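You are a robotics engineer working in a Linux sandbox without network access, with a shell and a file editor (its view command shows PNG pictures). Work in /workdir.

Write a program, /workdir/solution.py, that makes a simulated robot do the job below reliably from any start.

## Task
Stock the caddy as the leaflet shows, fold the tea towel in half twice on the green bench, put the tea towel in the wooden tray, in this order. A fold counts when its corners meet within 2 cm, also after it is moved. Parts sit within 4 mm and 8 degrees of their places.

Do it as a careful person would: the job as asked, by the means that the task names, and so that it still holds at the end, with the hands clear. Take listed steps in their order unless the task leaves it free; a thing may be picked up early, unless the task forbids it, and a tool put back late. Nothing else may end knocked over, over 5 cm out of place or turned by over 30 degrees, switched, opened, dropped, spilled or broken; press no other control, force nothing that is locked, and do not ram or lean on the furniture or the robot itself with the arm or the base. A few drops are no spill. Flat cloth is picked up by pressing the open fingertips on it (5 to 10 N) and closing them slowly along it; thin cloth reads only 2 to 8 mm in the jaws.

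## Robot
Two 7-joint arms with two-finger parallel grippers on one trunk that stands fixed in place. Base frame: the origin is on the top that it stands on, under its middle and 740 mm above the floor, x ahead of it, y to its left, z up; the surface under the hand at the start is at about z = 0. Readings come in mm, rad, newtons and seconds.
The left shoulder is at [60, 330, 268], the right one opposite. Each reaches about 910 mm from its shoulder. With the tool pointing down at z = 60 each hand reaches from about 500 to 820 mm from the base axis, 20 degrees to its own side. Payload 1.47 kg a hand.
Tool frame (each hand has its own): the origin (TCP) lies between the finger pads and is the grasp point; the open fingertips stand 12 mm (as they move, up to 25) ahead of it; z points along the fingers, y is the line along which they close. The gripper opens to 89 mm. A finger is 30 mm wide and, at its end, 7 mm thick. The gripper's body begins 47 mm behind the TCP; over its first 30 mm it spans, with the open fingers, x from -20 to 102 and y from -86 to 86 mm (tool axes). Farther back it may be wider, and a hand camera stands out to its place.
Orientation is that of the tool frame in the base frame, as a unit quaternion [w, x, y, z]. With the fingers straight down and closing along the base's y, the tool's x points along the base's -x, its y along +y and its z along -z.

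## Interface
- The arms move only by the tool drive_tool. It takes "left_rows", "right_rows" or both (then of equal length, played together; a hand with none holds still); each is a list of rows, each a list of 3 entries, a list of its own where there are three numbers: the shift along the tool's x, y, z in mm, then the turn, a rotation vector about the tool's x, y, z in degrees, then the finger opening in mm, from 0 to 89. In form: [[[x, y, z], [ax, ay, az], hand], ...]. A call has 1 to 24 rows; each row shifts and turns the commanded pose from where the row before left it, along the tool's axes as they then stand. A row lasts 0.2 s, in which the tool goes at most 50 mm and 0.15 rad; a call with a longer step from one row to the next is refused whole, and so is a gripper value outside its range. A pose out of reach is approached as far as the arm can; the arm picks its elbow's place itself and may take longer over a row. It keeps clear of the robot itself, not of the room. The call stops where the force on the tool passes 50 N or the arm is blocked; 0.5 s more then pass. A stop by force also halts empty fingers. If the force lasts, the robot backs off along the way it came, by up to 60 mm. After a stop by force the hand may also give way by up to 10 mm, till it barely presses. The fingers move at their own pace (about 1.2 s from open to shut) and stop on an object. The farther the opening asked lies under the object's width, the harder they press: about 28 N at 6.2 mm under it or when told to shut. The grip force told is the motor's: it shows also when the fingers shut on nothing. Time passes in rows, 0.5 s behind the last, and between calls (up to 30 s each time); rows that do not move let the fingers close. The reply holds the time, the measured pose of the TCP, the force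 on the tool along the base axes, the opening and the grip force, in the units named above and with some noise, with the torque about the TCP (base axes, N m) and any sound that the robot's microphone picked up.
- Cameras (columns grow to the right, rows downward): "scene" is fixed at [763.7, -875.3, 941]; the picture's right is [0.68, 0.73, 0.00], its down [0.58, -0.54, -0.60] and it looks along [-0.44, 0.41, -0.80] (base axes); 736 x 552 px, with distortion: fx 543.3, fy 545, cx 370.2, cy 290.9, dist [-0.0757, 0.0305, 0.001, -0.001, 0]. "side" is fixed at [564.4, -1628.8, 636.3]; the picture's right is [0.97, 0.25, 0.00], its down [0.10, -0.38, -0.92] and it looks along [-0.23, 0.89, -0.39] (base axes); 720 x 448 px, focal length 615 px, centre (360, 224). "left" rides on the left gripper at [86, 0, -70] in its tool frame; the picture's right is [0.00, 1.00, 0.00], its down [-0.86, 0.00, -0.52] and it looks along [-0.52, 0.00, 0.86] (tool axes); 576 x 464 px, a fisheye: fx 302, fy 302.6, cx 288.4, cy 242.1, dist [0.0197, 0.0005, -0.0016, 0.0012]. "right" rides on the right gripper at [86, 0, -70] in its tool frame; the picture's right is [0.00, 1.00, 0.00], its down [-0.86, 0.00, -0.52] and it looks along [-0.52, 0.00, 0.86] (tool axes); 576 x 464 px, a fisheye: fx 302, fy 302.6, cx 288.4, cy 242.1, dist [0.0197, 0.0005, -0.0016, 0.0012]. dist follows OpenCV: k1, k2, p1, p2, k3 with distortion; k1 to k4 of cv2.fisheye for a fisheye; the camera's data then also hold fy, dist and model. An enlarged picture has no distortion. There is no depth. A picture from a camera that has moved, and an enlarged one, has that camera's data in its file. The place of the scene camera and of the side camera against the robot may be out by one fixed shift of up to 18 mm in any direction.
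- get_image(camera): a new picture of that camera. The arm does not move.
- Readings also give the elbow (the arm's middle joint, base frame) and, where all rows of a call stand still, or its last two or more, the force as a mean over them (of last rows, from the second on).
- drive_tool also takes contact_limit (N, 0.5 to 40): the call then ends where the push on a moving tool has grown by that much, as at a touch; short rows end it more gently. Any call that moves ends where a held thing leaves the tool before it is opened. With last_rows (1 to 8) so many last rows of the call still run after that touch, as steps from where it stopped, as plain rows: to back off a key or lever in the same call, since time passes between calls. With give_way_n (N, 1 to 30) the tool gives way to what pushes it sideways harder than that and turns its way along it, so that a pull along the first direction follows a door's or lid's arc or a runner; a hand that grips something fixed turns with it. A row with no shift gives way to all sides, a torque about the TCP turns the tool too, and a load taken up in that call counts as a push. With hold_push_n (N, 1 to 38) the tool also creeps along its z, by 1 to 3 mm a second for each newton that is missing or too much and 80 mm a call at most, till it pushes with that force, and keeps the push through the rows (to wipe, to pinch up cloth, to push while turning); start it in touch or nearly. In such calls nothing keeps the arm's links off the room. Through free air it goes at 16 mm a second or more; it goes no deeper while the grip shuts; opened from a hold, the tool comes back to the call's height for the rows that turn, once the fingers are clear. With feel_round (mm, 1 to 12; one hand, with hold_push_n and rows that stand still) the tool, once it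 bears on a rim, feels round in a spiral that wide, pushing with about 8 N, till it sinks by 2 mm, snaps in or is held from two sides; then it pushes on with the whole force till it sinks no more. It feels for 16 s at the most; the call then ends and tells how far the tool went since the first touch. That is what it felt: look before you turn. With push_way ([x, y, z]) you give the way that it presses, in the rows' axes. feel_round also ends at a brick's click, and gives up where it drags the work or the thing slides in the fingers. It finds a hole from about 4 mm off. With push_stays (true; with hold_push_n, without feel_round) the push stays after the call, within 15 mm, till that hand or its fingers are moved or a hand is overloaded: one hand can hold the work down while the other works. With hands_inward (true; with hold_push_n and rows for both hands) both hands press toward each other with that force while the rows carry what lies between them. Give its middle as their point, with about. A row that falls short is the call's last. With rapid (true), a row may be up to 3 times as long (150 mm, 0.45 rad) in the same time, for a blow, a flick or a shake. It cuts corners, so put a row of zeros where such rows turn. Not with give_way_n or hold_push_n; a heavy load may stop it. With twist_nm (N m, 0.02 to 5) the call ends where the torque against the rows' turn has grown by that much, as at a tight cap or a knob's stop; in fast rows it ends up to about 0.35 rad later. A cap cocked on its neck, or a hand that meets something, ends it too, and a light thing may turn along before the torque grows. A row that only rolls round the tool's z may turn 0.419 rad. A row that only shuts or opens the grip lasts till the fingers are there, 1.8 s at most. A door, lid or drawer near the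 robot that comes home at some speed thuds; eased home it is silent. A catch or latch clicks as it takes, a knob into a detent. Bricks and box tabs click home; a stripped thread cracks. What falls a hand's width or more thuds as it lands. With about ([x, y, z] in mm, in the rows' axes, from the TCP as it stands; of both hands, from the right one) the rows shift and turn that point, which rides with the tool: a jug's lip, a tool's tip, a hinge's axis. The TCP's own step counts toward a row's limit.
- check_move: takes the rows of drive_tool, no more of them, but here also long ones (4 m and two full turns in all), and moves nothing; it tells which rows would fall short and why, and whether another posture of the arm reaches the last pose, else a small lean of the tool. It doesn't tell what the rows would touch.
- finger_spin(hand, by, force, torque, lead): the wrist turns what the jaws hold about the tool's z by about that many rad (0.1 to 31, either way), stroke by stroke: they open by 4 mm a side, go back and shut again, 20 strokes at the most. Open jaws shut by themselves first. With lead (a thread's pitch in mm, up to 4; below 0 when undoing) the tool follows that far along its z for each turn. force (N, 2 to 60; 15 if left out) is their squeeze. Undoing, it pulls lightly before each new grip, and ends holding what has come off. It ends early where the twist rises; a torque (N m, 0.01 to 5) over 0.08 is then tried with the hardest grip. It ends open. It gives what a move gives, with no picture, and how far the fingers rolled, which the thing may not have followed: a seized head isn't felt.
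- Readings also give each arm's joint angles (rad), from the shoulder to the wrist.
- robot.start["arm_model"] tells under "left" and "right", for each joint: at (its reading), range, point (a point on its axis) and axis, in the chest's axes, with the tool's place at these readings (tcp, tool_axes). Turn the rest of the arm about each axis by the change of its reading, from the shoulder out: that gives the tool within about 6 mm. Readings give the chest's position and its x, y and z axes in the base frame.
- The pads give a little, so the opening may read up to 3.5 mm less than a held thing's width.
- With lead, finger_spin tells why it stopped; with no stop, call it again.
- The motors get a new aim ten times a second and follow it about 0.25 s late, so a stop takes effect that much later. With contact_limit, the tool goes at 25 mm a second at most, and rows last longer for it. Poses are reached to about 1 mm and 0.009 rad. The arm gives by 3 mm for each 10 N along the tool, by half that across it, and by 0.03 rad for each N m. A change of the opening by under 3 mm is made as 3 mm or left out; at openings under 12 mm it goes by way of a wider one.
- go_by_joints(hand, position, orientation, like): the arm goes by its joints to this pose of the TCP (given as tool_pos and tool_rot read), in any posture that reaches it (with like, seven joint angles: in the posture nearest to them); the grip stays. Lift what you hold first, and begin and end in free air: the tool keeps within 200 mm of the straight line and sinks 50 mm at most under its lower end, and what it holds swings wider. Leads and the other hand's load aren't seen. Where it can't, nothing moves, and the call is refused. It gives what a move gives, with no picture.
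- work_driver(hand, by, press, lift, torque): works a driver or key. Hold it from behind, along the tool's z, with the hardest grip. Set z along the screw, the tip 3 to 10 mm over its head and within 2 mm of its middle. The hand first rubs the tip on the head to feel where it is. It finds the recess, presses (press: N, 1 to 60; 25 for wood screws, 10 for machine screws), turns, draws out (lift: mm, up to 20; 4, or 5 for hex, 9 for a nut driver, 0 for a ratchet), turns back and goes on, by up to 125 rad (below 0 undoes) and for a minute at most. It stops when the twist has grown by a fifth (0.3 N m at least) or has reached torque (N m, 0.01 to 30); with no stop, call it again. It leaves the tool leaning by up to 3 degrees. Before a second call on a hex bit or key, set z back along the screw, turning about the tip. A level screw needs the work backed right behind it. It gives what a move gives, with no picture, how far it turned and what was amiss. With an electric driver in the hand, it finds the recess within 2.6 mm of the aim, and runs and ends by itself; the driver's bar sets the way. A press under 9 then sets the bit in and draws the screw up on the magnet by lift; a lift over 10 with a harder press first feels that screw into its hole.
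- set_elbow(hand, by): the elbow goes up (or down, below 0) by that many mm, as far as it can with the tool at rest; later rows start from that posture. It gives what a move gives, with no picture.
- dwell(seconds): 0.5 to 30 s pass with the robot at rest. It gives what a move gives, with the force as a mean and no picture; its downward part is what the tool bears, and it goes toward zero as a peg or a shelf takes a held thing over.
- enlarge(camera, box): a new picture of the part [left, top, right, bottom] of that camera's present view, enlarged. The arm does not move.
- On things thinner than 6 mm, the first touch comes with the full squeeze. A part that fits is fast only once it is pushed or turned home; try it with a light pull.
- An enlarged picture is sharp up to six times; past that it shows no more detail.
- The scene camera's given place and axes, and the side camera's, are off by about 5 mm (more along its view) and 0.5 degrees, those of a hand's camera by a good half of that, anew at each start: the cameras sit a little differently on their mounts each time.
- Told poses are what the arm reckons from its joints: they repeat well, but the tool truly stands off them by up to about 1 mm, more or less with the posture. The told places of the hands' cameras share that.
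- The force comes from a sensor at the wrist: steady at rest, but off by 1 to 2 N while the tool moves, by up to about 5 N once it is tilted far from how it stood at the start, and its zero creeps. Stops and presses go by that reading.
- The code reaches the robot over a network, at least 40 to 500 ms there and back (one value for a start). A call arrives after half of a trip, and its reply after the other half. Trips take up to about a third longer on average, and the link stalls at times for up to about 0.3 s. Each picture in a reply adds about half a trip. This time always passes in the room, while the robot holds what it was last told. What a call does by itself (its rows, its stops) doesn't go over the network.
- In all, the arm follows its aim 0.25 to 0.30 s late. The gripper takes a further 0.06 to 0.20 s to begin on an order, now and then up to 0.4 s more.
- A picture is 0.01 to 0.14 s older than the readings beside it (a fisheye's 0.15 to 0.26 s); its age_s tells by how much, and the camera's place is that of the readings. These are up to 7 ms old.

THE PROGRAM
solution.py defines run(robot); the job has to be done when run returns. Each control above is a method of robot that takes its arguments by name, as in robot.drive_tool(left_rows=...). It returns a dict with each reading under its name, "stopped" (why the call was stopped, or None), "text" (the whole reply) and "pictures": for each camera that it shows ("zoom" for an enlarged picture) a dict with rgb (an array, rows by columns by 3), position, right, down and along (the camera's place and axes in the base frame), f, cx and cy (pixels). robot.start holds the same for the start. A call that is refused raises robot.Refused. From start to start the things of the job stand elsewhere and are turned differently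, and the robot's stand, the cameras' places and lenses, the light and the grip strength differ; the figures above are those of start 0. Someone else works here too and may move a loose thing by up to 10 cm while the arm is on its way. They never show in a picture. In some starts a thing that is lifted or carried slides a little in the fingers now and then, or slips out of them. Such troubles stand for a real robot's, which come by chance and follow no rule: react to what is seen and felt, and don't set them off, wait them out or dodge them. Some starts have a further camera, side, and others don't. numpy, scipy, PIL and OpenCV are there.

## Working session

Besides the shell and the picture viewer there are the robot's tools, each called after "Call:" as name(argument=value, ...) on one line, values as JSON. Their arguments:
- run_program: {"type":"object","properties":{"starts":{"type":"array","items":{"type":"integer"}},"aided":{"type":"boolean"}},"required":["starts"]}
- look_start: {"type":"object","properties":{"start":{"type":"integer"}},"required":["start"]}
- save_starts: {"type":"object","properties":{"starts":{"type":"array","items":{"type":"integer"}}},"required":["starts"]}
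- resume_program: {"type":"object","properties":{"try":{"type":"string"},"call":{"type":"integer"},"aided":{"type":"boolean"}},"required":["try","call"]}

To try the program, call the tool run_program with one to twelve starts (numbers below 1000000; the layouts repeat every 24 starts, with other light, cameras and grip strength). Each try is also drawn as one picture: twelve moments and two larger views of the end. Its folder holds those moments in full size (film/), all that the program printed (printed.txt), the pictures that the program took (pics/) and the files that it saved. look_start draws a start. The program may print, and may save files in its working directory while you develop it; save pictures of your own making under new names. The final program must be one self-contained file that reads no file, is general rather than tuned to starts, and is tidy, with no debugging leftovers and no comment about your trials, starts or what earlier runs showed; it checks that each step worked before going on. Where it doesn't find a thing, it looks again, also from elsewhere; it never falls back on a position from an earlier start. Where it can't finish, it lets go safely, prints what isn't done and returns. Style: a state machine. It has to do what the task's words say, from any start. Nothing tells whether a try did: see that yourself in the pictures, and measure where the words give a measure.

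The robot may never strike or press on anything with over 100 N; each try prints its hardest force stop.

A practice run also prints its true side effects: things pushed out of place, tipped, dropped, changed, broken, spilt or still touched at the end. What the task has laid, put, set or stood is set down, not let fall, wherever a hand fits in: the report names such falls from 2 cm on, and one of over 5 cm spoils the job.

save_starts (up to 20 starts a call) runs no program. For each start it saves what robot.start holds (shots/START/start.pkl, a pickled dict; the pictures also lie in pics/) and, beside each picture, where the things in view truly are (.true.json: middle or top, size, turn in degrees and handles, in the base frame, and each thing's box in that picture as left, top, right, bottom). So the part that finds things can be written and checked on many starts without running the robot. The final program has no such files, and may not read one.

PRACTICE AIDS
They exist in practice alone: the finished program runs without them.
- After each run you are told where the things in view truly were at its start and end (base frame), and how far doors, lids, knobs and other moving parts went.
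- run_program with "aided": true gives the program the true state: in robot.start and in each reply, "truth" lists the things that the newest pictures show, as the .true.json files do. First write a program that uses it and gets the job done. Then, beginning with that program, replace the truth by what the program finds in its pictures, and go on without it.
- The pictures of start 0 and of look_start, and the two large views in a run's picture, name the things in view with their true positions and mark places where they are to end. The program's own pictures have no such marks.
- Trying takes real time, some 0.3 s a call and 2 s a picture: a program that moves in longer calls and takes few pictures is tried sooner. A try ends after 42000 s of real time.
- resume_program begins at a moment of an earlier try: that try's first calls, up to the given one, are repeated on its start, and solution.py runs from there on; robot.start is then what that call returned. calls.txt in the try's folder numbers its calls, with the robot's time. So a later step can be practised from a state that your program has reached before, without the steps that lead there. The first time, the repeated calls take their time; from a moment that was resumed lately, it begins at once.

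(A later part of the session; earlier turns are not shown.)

Call:
run_program(starts=[0,1,2,3,4,5,6,7,8,9,10,11], aided=true)

```text
start 0: the program ran to its end; ended at 240 s after 107 calls; force stops 0; side effects: none; picture: runs/022_start0/film.png
truly, at the start (base frame, mm): paint caddy middle [183.0, -655.0, 23.0], turned 106.0 degrees; rinsing beaker middle [331.0, -815.0, 35.0], turned 63.0 degrees; purple paint bottle middle [430.0, -783.0, 50.0], turned 177.0 degrees; orange paint bottle middle [425.0, -700.0, 50.0], turned 159.0 degrees; black paint bottle middle [365.0, -703.0, 50.0], turned -179.0 degrees; stubby brush middle [392.0, -639.0, 22.0], turned 99.0 degrees; stubby brush middle [385.0, -597.0, 22.0], turned 99.0 degrees; stubby brush middle [378.0, -556.0, 22.0], turned 99.0 degrees; tea towel middle [300.0, -306.0, 1.0], its own corners [[449.0, -121.0, 1.0], [166.0, -119.0, 1.0], [157.0, -482.0, 1.0], [440.0, -485.0, 1.0]], 100% lying open; green bench top [170.0, -280.0, 0.0], turned 90.0 degrees; towel tray top [320.0, 10.0, 5.0], turned 90.0 degrees; leaflet middle [-30.0, -709.0, 133.0], turned 90.0 degrees; wooden tray middle [320.0, 10.0, 15.0], turned 90.0 degrees
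truly, at the end (base frame, mm): paint caddy middle [183.0, -655.0, 23.0], turned 106.0 degrees; rinsing beaker middle [331.0, -815.0, 35.0], turned 63.0 degrees; purple paint bottle middle [430.0, -783.0, 50.0], turned 177.0 degrees; orange paint bottle middle [425.0, -700.0, 50.0], turned 159.0 degrees; black paint bottle middle [365.0, -703.0, 50.0], turned -179.0 degrees; stubby brush middle [392.0, -639.0, 22.0], turned 99.0 degrees; stubby brush middle [385.0, -597.0, 22.0], turned 99.0 degrees; stubby brush middle [378.0, -556.0, 22.0], turned 99.0 degrees; tea towel middle [452.0, -172.0, 4.0], its own corners [[359.0, -239.0, 4.0], [369.0, -235.0, 6.0], [364.0, -237.0, 1.0], [367.0, -242.0, 3.0]], 27% lying open; green bench top [170.0, -280.0, 0.0], turned 90.0 degrees; towel tray top [320.0, 10.0, 5.0], turned 90.0 degrees; wooden tray middle [320.0, 10.0, 15.0], turned 90.0 degrees

start 1: the program ran to its end; ended at 181 s after 84 calls; force stops 0; side effects: none; picture: runs/022_start1/film.png
truly, at the start (base frame, mm): paint caddy middle [147.0, -657.0, 23.0], turned 92.0 degrees; rinsing beaker middle [303.0, -824.0, 35.0], turned 66.0 degrees; purple paint bottle middle [423.0, -820.0, 50.0], turned -157.0 degrees; orange paint bottle middle [456.0, -681.0, 50.0], turned -160.0 degrees; black paint bottle middle [254.0, -734.0, 50.0], turned -140.0 degrees; stubby brush middle [398.0, -617.0, 22.0], turned 79.0 degrees; stubby brush middle [406.0, -576.0, 22.0], turned 79.0 degrees; stubby brush middle [414.0, -534.0, 22.0], turned 79.0 degrees; tea towel middle [300.0, -306.0, 1.0], its own corners [[449.0, -121.0, 1.0], [166.0, -119.0, 1.0], [157.0, -482.0, 1.0], [441.0, -484.0, 1.0]], 100% lying open; green bench top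 [170.0, -280.0, 0.0], turned 90.0 degrees; towel tray top [320.0, 10.0, 5.0], turned 90.0 degrees; wooden tray middle [320.0, 10.0, 15.0], turned 90.0 degrees; leaflet middle [-40.0, -644.0, 133.0], turned 94.0 degrees
truly, at the end (base frame, mm): paint caddy middle [147.0, -657.0, 23.0], turned 92.0 degrees; rinsing beaker middle [303.0, -824.0, 35.0], turned 66.0 degrees; purple paint bottle middle [423.0, -820.0, 50.0], turned -157.0 degrees; orange paint bottle middle [456.0, -681.0, 50.0], turned -160.0 degrees; black paint bottle middle [254.0, -734.0, 50.0], turned -140.0 degrees; stubby brush middle [398.0, -617.0, 22.0], turned 79.0 degrees; stubby brush middle [406.0, -576.0, 22.0], turned 79.0 degrees; stubby brush middle [414.0, -534.0, 22.0], turned 79.0 degrees; tea towel middle [334.0, 9.0, 9.0], its own corners [[242.0, -48.0, 9.0], [253.0, -43.0, 11.0], [238.0, -52.0, 6.0], [234.0, -55.0, 8.0]], 29% lying open; green bench top [170.0, -280.0, 0.0], turned 90.0 degrees; towel tray top [320.0, 10.0, 5.0], turned 90.0 degrees; wooden tray middle [320.0, 10.0, 15.0], turned 90.0 degrees

start 2: the program ran to its end; ended at 150 s after 75 calls; force stops 0; side effects: drying towel is still touched; picture: runs/022_start2/film.png
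truly, at the start (base frame, mm): paint caddy middle [162.0, -681.0, 23.0], turned 90.0 degrees; rinsing beaker middle [330.0, -733.0, 35.0], turned 93.0 degrees; purple paint bottle middle [425.0, -835.0, 50.0], turned 171.0 degrees; orange paint bottle middle [474.0, -712.0, 50.0], turned -174.0 degrees; black paint bottle middle [265.0, -722.0, 50.0], turned -157.0 degrees; stubby brush middle [402.0, -619.0, 22.0], turned 110.0 degrees; stubby brush middle [388.0, -580.0, 22.0], turned 110.0 degrees; stubby brush middle [374.0, -540.0, 22.0], turned 110.0 degrees; tea towel middle [300.0, -306.0, 1.0], its own corners [[449.0, -121.0, 1.0], [166.0, -119.0, 1.0], [157.0, -482.0, 1.0], [440.0, -485.0, 1.0]], 100% lying open; green bench top [170.0, -280.0, 0.0], turned 90.0 degrees; towel tray top [320.0, 10.0, 5.0], turned 90.0 degrees; leaflet middle [-25.0, -631.0, 133.0], turned 86.0 degrees; wooden tray middle [320.0, 10.0, 15.0], turned 90.0 degrees; brush rest middle [397.0, -577.0, 12.0], turned 110.0 degrees
truly, at the end (base frame, mm): paint caddy middle [162.0, -681.0, 23.0], turned 90.0 degrees; rinsing beaker middle [330.0, -733.0, 35.0], turned 93.0 degrees; purple paint bottle middle [425.0, -835.0, 50.0], turned 171.0 degrees; orange paint bottle middle [474.0, -712.0, 50.0], turned -174.0 degrees; black paint bottle middle [265.0, -722.0, 50.0], turned -157.0 degrees; stubby brush middle [402.0, -619.0, 22.0], turned 110.0 degrees; stubby brush middle [388.0, -580.0, 22.0], turned 110.0 degrees; stubby brush middle [374.0, -540.0, 22.0], turned 110.0 degrees; tea towel middle [545.0, -171.0, 96.0], its own corners [[545.0, -229.0, 14.0], [544.0, -227.0, 28.0], [559.0, -224.0, -22.0], [556.0, -232.0, 10.0]], 9% lying open; green bench top [170.0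, -280.0, 0.0], turned 90.0 degrees; towel tray top [320.0, 10.0, 5.0], turned 90.0 degrees; wooden tray middle [320.0, 10.0, 15.0], turned 90.0 degrees

start 3: the program ran to its end; ended at 150 s after 68 calls; force stops 0; side effects: none; picture: runs/022_start3/film.png
truly, at the start (base frame, mm): paint caddy middle [192.0, -643.0, 23.0], turned 87.0 degrees; rinsing beaker middle [372.0, -759.0, 35.0], turned 86.0 degrees; purple paint bottle middle [477.0, -761.0, 50.0], turned -157.0 degrees; orange paint bottle middle [310.0, -605.0, 50.0], turned 165.0 degrees; black paint bottle middle [353.0, -672.0, 50.0], turned -164.0 degrees; stubby brush middle [444.0, -601.0, 22.0], turned 111.0 degrees; stubby brush middle [429.0, -562.0, 22.0], turned 111.0 degrees; stubby brush middle [414.0, -522.0, 22.0], turned 111.0 degrees; tea towel middle [300.0, -306.0, 1.0], its own corners [[449.0, -121.0, 1.0], [166.0, -119.0, 1.0], [157.0, -482.0, 1.0], [440.0, -485.0, 1.0]], 100% lying open; green bench top [170.0, -280.0, 0.0], turned 90.0 degrees; towel tray top [320.0, 10.0, 5.0], turned 90.0 degrees; leaflet middle [-11.0, -643.0, 133.0], turned 98.0 degrees; wooden tray middle [320.0, 10.0, 15.0], turned 90.0 degrees
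truly, at the end (base frame, mm): paint caddy middle [192.0, -643.0, 23.0], turned 87.0 degrees; rinsing beaker middle [372.0, -759.0, 35.0], turned 86.0 degrees; purple paint bottle middle [477.0, -761.0, 50.0], turned -157.0 degrees; orange paint bottle middle [310.0, -605.0, 50.0], turned 165.0 degrees; black paint bottle middle [353.0, -672.0, 50.0], turned -164.0 degrees; stubby brush middle [444.0, -601.0, 22.0], turned 111.0 degrees; stubby brush middle [429.0, -562.0, 22.0], turned 111.0 degrees; stubby brush middle [414.0, -522.0, 22.0], turned 111.0 degrees; tea towel middle [331.0, 1.0, 11.0], its own corners [[231.0, -66.0, 6.0], [243.0, -64.0, 9.0], [243.0, -43.0, 6.0], [243.0, -59.0, 6.0]], 27% lying open; green bench top [170.0, -280.0, 0.0], turned 90.0 degrees; towel tray top [320.0, 10.0, 5.0], turned 90.0 degrees; wooden tray middle [320.0, 10.0, 15.0], turned 90.0 degrees

start 4: the program ran to its end; ended at 141 s after 66 calls; force stops 0; side effects: none; picture: runs/022_start4/film.png
truly, at the start (base frame, mm): paint caddy middle [155.0, -664.0, 23.0], turned 78.0 degrees; rinsing beaker middle [307.0, -774.0, 35.0], turned 100.0 degrees; purple paint bottle middle [331.0, -856.0, 50.0], turned -142.0 degrees; orange paint bottle middle [398.0, -725.0, 50.0], turned -159.0 degrees; black paint bottle middle [317.0, -693.0, 50.0], turned 168.0 degrees; stubby brush middle [431.0, -611.0, 22.0], turned 112.0 degrees; stubby brush middle [416.0, -572.0, 22.0], turned 112.0 degrees; stubby brush middle [401.0, -533.0, 22.0], turned 112.0 degrees; tea towel middle [300.0, -306.0, 1.0], its own corners [[449.0, -121.0, 1.0], [166.0, -119.0, 1.0], [157.0, -482.0, 1.0], [441.0, -484.0, 1.0]], 100% lying open; green bench top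 [170.0, -280.0, 0.0], turned 90.0 degrees; towel tray top [320.0, 10.0, 5.0], turned 90.0 degrees; leaflet middle [-37.0, -630.0, 133.0], turned 90.0 degrees; wooden tray middle [320.0, 10.0, 15.0], turned 90.0 degrees
truly, at the end (base frame, mm): paint caddy middle [155.0, -664.0, 23.0], turned 78.0 degrees; rinsing beaker middle [307.0, -774.0, 35.0], turned 100.0 degrees; purple paint bottle middle [331.0, -856.0, 50.0], turned -142.0 degrees; orange paint bottle middle [398.0, -725.0, 50.0], turned -159.0 degrees; black paint bottle middle [317.0, -693.0, 50.0], turned 168.0 degrees; stubby brush middle [431.0, -611.0, 22.0], turned 112.0 degrees; stubby brush middle [416.0, -572.0, 22.0], turned 112.0 degrees; stubby brush middle [401.0, -533.0, 22.0], turned 112.0 degrees; tea towel middle [328.0, 13.0, 11.0], its own corners [[244.0, -47.0, 7.0], [263.0, -28.0, 39.0], [241.0, -50.0, 6.0], [243.0, -35.0, 10.0]], 26% lying open; green bench top [170.0, -280.0, 0.0], turned 90.0 degrees; towel tray top [320.0, 10.0, 5.0], turned 90.0 degrees; wooden tray middle [320.0, 10.0, 15.0], turned 90.0 degrees

start 5: the program ran to its end; ended at 162 s after 76 calls; force stops 0; side effects: none; picture: runs/022_start5/film.png
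truly, at the start (base frame, mm): paint caddy middle [169.0, -615.0, 23.0], turned 91.0 degrees; rinsing beaker middle [196.0, -850.0, 35.0], turned 82.0 degrees; purple paint bottle middle [465.0, -760.0, 50.0], turned -170.0 degrees; orange paint bottle middle [393.0, -692.0, 50.0], turned 168.0 degrees; black paint bottle middle [335.0, -712.0, 50.0], turned 172.0 degrees; stubby brush middle [430.0, -621.0, 22.0], turned 82.0 degrees; stubby brush middle [436.0, -580.0, 22.0], turned 82.0 degrees; stubby brush middle [442.0, -538.0, 22.0], turned 82.0 degrees; tea towel middle [300.0, -306.0, 1.0], its own corners [[449.0, -121.0, 1.0], [166.0, -119.0, 1.0], [157.0, -482.0, 1.0], [440.0, -485.0, 1.0]], 100% lying open; green bench top [170.0, -280.0, 0.0], turned 90.0 degrees; towel tray top [320.0, 10.0, 5.0], turned 90.0 degrees; leaflet middle [-44.0, -644.0, 133.0], turned 95.0 degrees; wooden tray middle [320.0, 10.0, 15.0], turned 90.0 degrees
truly, at the end (base frame, mm): paint caddy middle [169.0, -615.0, 23.0], turned 91.0 degrees; rinsing beaker middle [196.0, -850.0, 35.0], turned 82.0 degrees; purple paint bottle middle [465.0, -760.0, 50.0], turned -170.0 degrees; orange paint bottle middle [393.0, -692.0, 50.0], turned 168.0 degrees; black paint bottle middle [335.0, -712.0, 50.0], turned 172.0 degrees; stubby brush middle [430.0, -621.0, 22.0], turned 82.0 degrees; stubby brush middle [436.0, -580.0, 22.0], turned 82.0 degrees; stubby brush middle [442.0, -538.0, 22.0], turned 82.0 degrees; tea towel middle [326.0, 6.0, 9.0], its own corners [[237.0, -64.0, 9.0], [246.0, -61.0, 11.0], [237.0, -56.0, 6.0], [233.0, -61.0, 8.0]], 28% lying open; green bench top [170.0, -280.0, 0.0], turned 90.0 degrees; towel tray top [320.0, 10.0, 5.0], turned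 90.0 degrees; wooden tray middle [320.0, 10.0, 15.0], turned 90.0 degrees

start 6: the program ran to its end; ended at 176 s after 87 calls; force stops 0; side effects: none; picture: runs/022_start6/film.png
truly, at the start (base frame, mm): paint caddy middle [143.0, -642.0, 23.0], turned 84.0 degrees; rinsing beaker middle [298.0, -745.0, 35.0], turned 74.0 degrees; purple paint bottle middle [330.0, -871.0, 50.0], turned -179.0 degrees; orange paint bottle middle [451.0, -732.0, 50.0], turned -169.0 degrees; black paint bottle middle [381.0, -713.0, 50.0], turned -158.0 degrees; stubby brush middle [391.0, -611.0, 22.0], turned 57.0 degrees; stubby brush middle [414.0, -576.0, 22.0], turned 57.0 degrees; stubby brush middle [437.0, -541.0, 22.0], turned 57.0 degrees; tea towel middle [300.0, -306.0, 1.0], its own corners [[449.0, -121.0, 1.0], [166.0, -119.0, 1.0], [157.0, -482.0, 1.0], [440.0, -485.0, 1.0]], 100% lying open; green bench top [170.0, -280.0, 0.0], turned 90.0 degrees; towel tray top [320.0, 10.0, 5.0], turned 90.0 degrees; leaflet middle [-59.0, -673.0, 133.0], turned 89.0 degrees; wooden tray middle [320.0, 10.0, 15.0], turned 90.0 degrees
truly, at the end (base frame, mm): paint caddy middle [143.0, -642.0, 23.0], turned 84.0 degrees; rinsing beaker middle [298.0, -745.0, 35.0], turned 74.0 degrees; purple paint bottle middle [330.0, -871.0, 50.0], turned -179.0 degrees; orange paint bottle middle [451.0, -732.0, 50.0], turned -169.0 degrees; black paint bottle middle [381.0, -713.0, 50.0], turned -158.0 degrees; stubby brush middle [391.0, -611.0, 22.0], turned 57.0 degrees; stubby brush middle [414.0, -576.0, 22.0], turned 57.0 degrees; stubby brush middle [436.0, -542.0, 22.0], turned 57.0 degrees; tea towel middle [435.0, -457.0, 19.0],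 its own corners [[474.0, -511.0, 1.0], [479.0, -515.0, 3.0], [496.0, -466.0, 1.0], [494.0, -472.0, 1.0]], 20% lying open; green bench top [170.0, -280.0, 0.0], turned 90.0 degrees; towel tray top [320.0, 10.0, 5.0], turned 90.0 degrees; brush rest middle [422.0, -582.0, 12.0], turned 57.0 degrees; wooden tray middle [320.0, 10.0, 15.0], turned 90.0 degrees

start 7: the program ran to its end; ended at 265 s after 108 calls; force stops 0; side effects: none; picture: runs/022_start7/film.png
truly, at the start (base frame, mm): paint caddy middle [219.0, -618.0, 23.0], turned 92.0 degrees; rinsing beaker middle [310.0, -783.0, 35.0], turned 95.0 degrees; purple paint bottle middle [396.0, -845.0, 50.0], turned 180.0 degrees; orange paint bottle middle [417.0, -736.0, 50.0], turned 161.0 degrees; black paint bottle middle [352.0, -685.0, 50.0], turned 157.0 degrees; stubby brush middle [406.0, -604.0, 22.0], turned 65.0 degrees; stubby brush middle [424.0, -566.0, 22.0], turned 65.0 degrees; stubby brush middle [442.0, -528.0, 22.0], turned 65.0 degrees; tea towel middle [300.0, -306.0, 1.0], its own corners [[449.0, -121.0, 1.0], [166.0, -119.0, 1.0], [157.0, -482.0, 1.0], [441.0, -484.0, 1.0]], 100% lying open; green bench top [170.0, -280.0, 0.0], turned 90.0 degrees; towel tray top [320.0, 10.0, 5.0], turned 90.0 degrees; leaflet middle [-28.0, -660.0, 133.0], turned 89.0 degrees; wooden tray middle [320.0, 10.0, 15.0], turned 90.0 degrees
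truly, at the end (base frame, mm): paint caddy middle [219.0, -618.0, 23.0], turned 92.0 degrees; rinsing beaker middle [310.0, -783.0, 35.0], turned 95.0 degrees; purple paint bottle middle [396.0, -845.0, 50.0], turned 180.0 degrees; orange paint bottle middle [417.0, -736.0, 50.0], turned 161.0 degrees; black paint bottle middle [352.0, -685.0, 50.0], turned 157.0 degrees; stubby brush middle [406.0, -604.0, 22.0], turned 65.0 degrees; stubby brush middle [424.0, -566.0, 22.0], turned 65.0 degrees; stubby brush middle [442.0, -528.0, 22.0], turned 65.0 degrees; tea towel middle [460.0, -171.0, 3.0], its own corners [[367.0, -237.0, 3.0], [376.0, -232.0, 6.0], [372.0, -234.0, 1.0], [374.0, -241.0, 3.0]], 26% lying open; green bench top [170.0, -280.0, 0.0], turned 90.0 degrees; towel tray top [320.0, 10.0, 5.0], turned 90.0 degrees; wooden tray middle [320.0, 10.0, 15.0], turned 90.0 degrees

start 8: the program ran to its end; ended at 200 s after 88 calls; force stops 0; side effects: drying towel is still touched; picture: runs/022_start8/film.png
truly, at the start (base frame, mm): paint caddy middle [135.0, -666.0, 23.0], turned 89.0 degrees; rinsing beaker middle [273.0, -841.0, 35.0], turned 100.0 degrees; purple paint bottle middle [371.0, -847.0, 50.0], turned -162.0 degrees; orange paint bottle middle [477.0, -713.0, 50.0], turned -169.0 degrees; black paint bottle middle [267.0, -733.0, 50.0], turned -160.0 degrees; stubby brush middle [357.0, -630.0, 22.0], turned 94.0 degrees; stubby brush middle [354.0, -589.0, 22.0], turned 94.0 degrees; stubby brush middle [352.0, -547.0, 22.0], turned 94.0 degrees; tea towel middle [300.0, -306.0, 1.0], its own corners [[449.0, -121.0, 1.0], [166.0, -119.0, 1.0], [157.0, -482.0, 1.0], [440.0, -485.0, 1.0]], 100% lying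 open; green bench top [170.0, -280.0, 0.0], turned 90.0 degrees; towel tray top [320.0, 10.0, 5.0], turned 90.0 degrees; leaflet middle [-57.0, -667.0, 133.0], turned 88.0 degrees; wooden tray middle [320.0, 10.0, 15.0], turned 90.0 degrees
truly, at the end (base frame, mm): paint caddy middle [135.0, -666.0, 23.0], turned 89.0 degrees; rinsing beaker middle [273.0, -841.0, 35.0], turned 100.0 degrees; purple paint bottle middle [371.0, -847.0, 50.0], turned -162.0 degrees; orange paint bottle middle [477.0, -713.0, 50.0], turned -169.0 degrees; black paint bottle middle [267.0, -733.0, 50.0], turned -160.0 degrees; stubby brush middle [357.0, -630.0, 22.0], turned 94.0 degrees; stubby brush middle [354.0, -589.0, 22.0], turned 94.0 degrees; stubby brush middle [352.0, -547.0, 22.0], turned 94.0 degrees; tea towel middle [547.0, -174.0, 93.0], its own corners [[544.0, -238.0, 2.0], [542.0, -231.0, 16.0], [550.0, -246.0, 2.0], [547.0, -248.0, 6.0]], 8% lying open; green bench top [170.0, -280.0, 0.0], turned 90.0 degrees; towel tray top [320.0, 10.0, 5.0], turned 90.0 degrees; wooden tray middle [320.0, 10.0, 15.0], turned 90.0 degrees

start 9: the program ran to its end; ended at 149 s after 66 calls; force stops 0; side effects: none; picture: runs/022_start9/film.png
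truly, at the start (base frame, mm): paint caddy middle [178.0, -684.0, 23.0], turned 83.0 degrees; rinsing beaker middle [354.0, -740.0, 35.0], turned 63.0 degrees; purple paint bottle middle [305.0, -844.0, 50.0], turned -164.0 degrees; orange paint bottle middle [434.0, -734.0, 50.0], turned 160.0 degrees; black paint bottle middle [291.0, -612.0, 50.0], turned -154.0 degrees; stubby brush middle [407.0, -618.0, 22.0], turned 68.0 degrees; stubby brush middle [422.0, -579.0, 22.0], turned 68.0 degrees; stubby brush middle [438.0, -540.0, 22.0], turned 68.0 degrees; tea towel middle [300.0, -306.0, 1.0], its own corners [[449.0, -121.0, 1.0], [166.0, -119.0, 1.0], [157.0, -482.0, 1.0], [440.0, -485.0, 1.0]], 100% lying open; green bench top [170.0, -280.0, 0.0], turned 90.0 degrees; towel tray top [320.0, 10.0, 5.0], turned 90.0 degrees; leaflet middle [-30.0, -638.0, 133.0], turned 84.0 degrees; wooden tray middle [320.0, 10.0, 15.0], turned 90.0 degrees
truly, at the end (base frame, mm): paint caddy middle [178.0, -684.0, 23.0], turned 83.0 degrees; rinsing beaker middle [354.0, -740.0, 35.0], turned 63.0 degrees; purple paint bottle middle [305.0, -844.0, 50.0], turned -164.0 degrees; orange paint bottle middle [434.0, -734.0, 50.0], turned 160.0 degrees; black paint bottle middle [291.0, -612.0, 50.0], turned -154.0 degrees; stubby brush middle [407.0, -618.0, 22.0], turned 68.0 degrees; stubby brush middle [422.0, -579.0, 22.0], turned 68.0 degrees; stubby brush middle [438.0, -540.0, 22.0], turned 68.0 degrees; tea towel middle [327.0, -2.0, 14.0], its own corners [[243.0, -67.0, 10.0], [246.0, -58.0, 25.0], [249.0, -79.0, 9.0], [246.0, -60.0, 11.0]], 27% lying open; green bench top [170.0, -280.0, 0.0], turned 90.0 degrees; towel tray top [320.0, 10.0, 5.0], turned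 90.0 degrees; wooden tray middle [320.0, 10.0, 15.0], turned 90.0 degrees

start 10: the program ran to its end; ended at 162 s after 71 calls; force stops 0; side effects: none; picture: runs/022_start10/film.png
truly, at the start (base frame, mm): paint caddy middle [178.0, -628.0, 23.0], turned 94.0 degrees; rinsing beaker middle [213.0, -796.0, 35.0], turned 102.0 degrees; purple paint bottle middle [417.0, -809.0, 50.0], turned 150.0 degrees; orange paint bottle middle [431.0, -737.0, 50.0], turned 170.0 degrees; black paint bottle middle [348.0, -700.0, 50.0], turned 149.0 degrees; stubby brush middle [424.0, -620.0, 22.0], turned 76.0 degrees; stubby brush middle [434.0, -579.0, 22.0], turned 76.0 degrees; stubby brush middle [444.0, -539.0, 22.0], turned 76.0 degrees; tea towel middle [300.0, -306.0, 1.0], its own corners [[449.0, -121.0, 1.0], [166.0, -119.0, 1.0], [157.0, -482.0, 1.0], [440.0, -485.0, 1.0]], 100% lying open; green bench top [170.0, -280.0, 0.0], turned 90.0 degrees; towel tray top [320.0, 10.0, 5.0], turned 90.0 degrees; leaflet middle [-37.0, -640.0, 133.0], turned 82.0 degrees; wooden tray middle [320.0, 10.0, 15.0], turned 90.0 degrees
truly, at the end (base frame, mm): paint caddy middle [178.0, -628.0, 23.0], turned 94.0 degrees; rinsing beaker middle [213.0, -796.0, 35.0], turned 102.0 degrees; purple paint bottle middle [417.0, -809.0, 50.0], turned 150.0 degrees; orange paint bottle middle [431.0, -737.0, 50.0], turned 170.0 degrees; black paint bottle middle [348.0, -700.0, 50.0], turned 149.0 degrees; stubby brush middle [424.0, -620.0, 22.0], turned 76.0 degrees; stubby brush middle [434.0, -579.0, 22.0], turned 76.0 degrees; stubby brush middle [444.0, -539.0, 22.0], turned 76.0 degrees; tea towel middle [324.0, -1.0, 10.0], its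 own corners [[233.0, -79.0, 6.0], [242.0, -58.0, 10.0], [255.0, -79.0, 6.0], [245.0, -75.0, 8.0]], 26% lying open; green bench top [170.0, -280.0, 0.0], turned 90.0 degrees; towel tray top [320.0, 10.0, 5.0], turned 90.0 degrees; wooden tray middle [320.0, 10.0, 15.0], turned 90.0 degrees

start 11: the program ran to its end; ended at 155 s after 71 calls; force stops 0; side effects: none; picture: runs/022_start11/film.png
truly, at the start (base frame, mm): paint caddy middle [218.0, -646.0, 23.0], turned 94.0 degrees; rinsing beaker middle [217.0, -836.0, 35.0], turned 80.0 degrees; purple paint bottle middle [400.0, -755.0, 50.0], turned -169.0 degrees; orange paint bottle middle [473.0, -705.0, 50.0], turned -171.0 degrees; black paint bottle middle [339.0, -705.0, 50.0], turned -173.0 degrees; stubby brush middle [406.0, -637.0, 22.0], turned 102.0 degrees; stubby brush middle [398.0, -596.0, 22.0], turned 102.0 degrees; stubby brush middle [389.0, -555.0, 22.0], turned 102.0 degrees; tea towel middle [300.0, -306.0, 1.0], its own corners [[449.0, -121.0, 1.0], [166.0, -119.0, 1.0], [157.0, -482.0, 1.0], [440.0, -485.0, 1.0]], 100% lying open; green bench top [170.0, -280.0, 0.0], turned 90.0 degrees; towel tray top [320.0, 10.0, 5.0], turned 90.0 degrees; leaflet middle [2.0, -726.0, 133.0], turned 80.0 degrees; wooden tray middle [320.0, 10.0, 15.0], turned 90.0 degrees
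truly, at the end (base frame, mm): paint caddy middle [218.0, -646.0, 23.0], turned 94.0 degrees; rinsing beaker middle [217.0, -836.0, 35.0], turned 80.0 degrees; purple paint bottle middle [400.0, -755.0, 50.0], turned -169.0 degrees; orange paint bottle middle [473.0, -705.0, 50.0], turned -171.0 degrees; black paint bottle middle [339.0, -705.0, 50.0], turned -173.0 degrees; stubby brush middle [406.0, -637.0, 22.0], turned 102.0 degrees; stubby brush middle [398.0, -596.0, 22.0], turned 102.0 degrees; stubby brush middle [389.0, -555.0, 22.0], turned 102.0 degrees; tea towel middle [322.0, 0.0, 10.0], its own corners [[245.0, -75.0, 9.0], [242.0, -74.0, 24.0], [241.0, -58.0, 6.0], [238.0, -64.0, 8.0]], 27% lying open; green bench top [170.0, -280.0, 0.0], turned 90.0 degrees; towel tray top [320.0, 10.0, 5.0], turned 90.0 degrees; wooden tray middle [320.0, 10.0, 15.0], turned 90.0 degrees
```

```bash
cd /workdir && ls runs | tail -20 && wc -l src/*.py
```

```text
019_start2
020_start1
020_start3
020_start9
021_start1
021_start11
021_start3
021_start9
022_start0
022_start1
022_start10
022_start11
022_start2
022_start3
022_start4
022_start5
022_start6
022_start7
022_start8
022_start9
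   24 src/p0_head.py
  148 src/p1_geom.py
  154 src/p2_things.py
  227 src/p3_plan.py
   70 src/p4_move.py
  219 src/p5_pic.py
  287 src/p6_find.py
  321 src/p7_stock.py
  261 src/p8_fold.py
   31 src/p9_run.py
 1742 total
```

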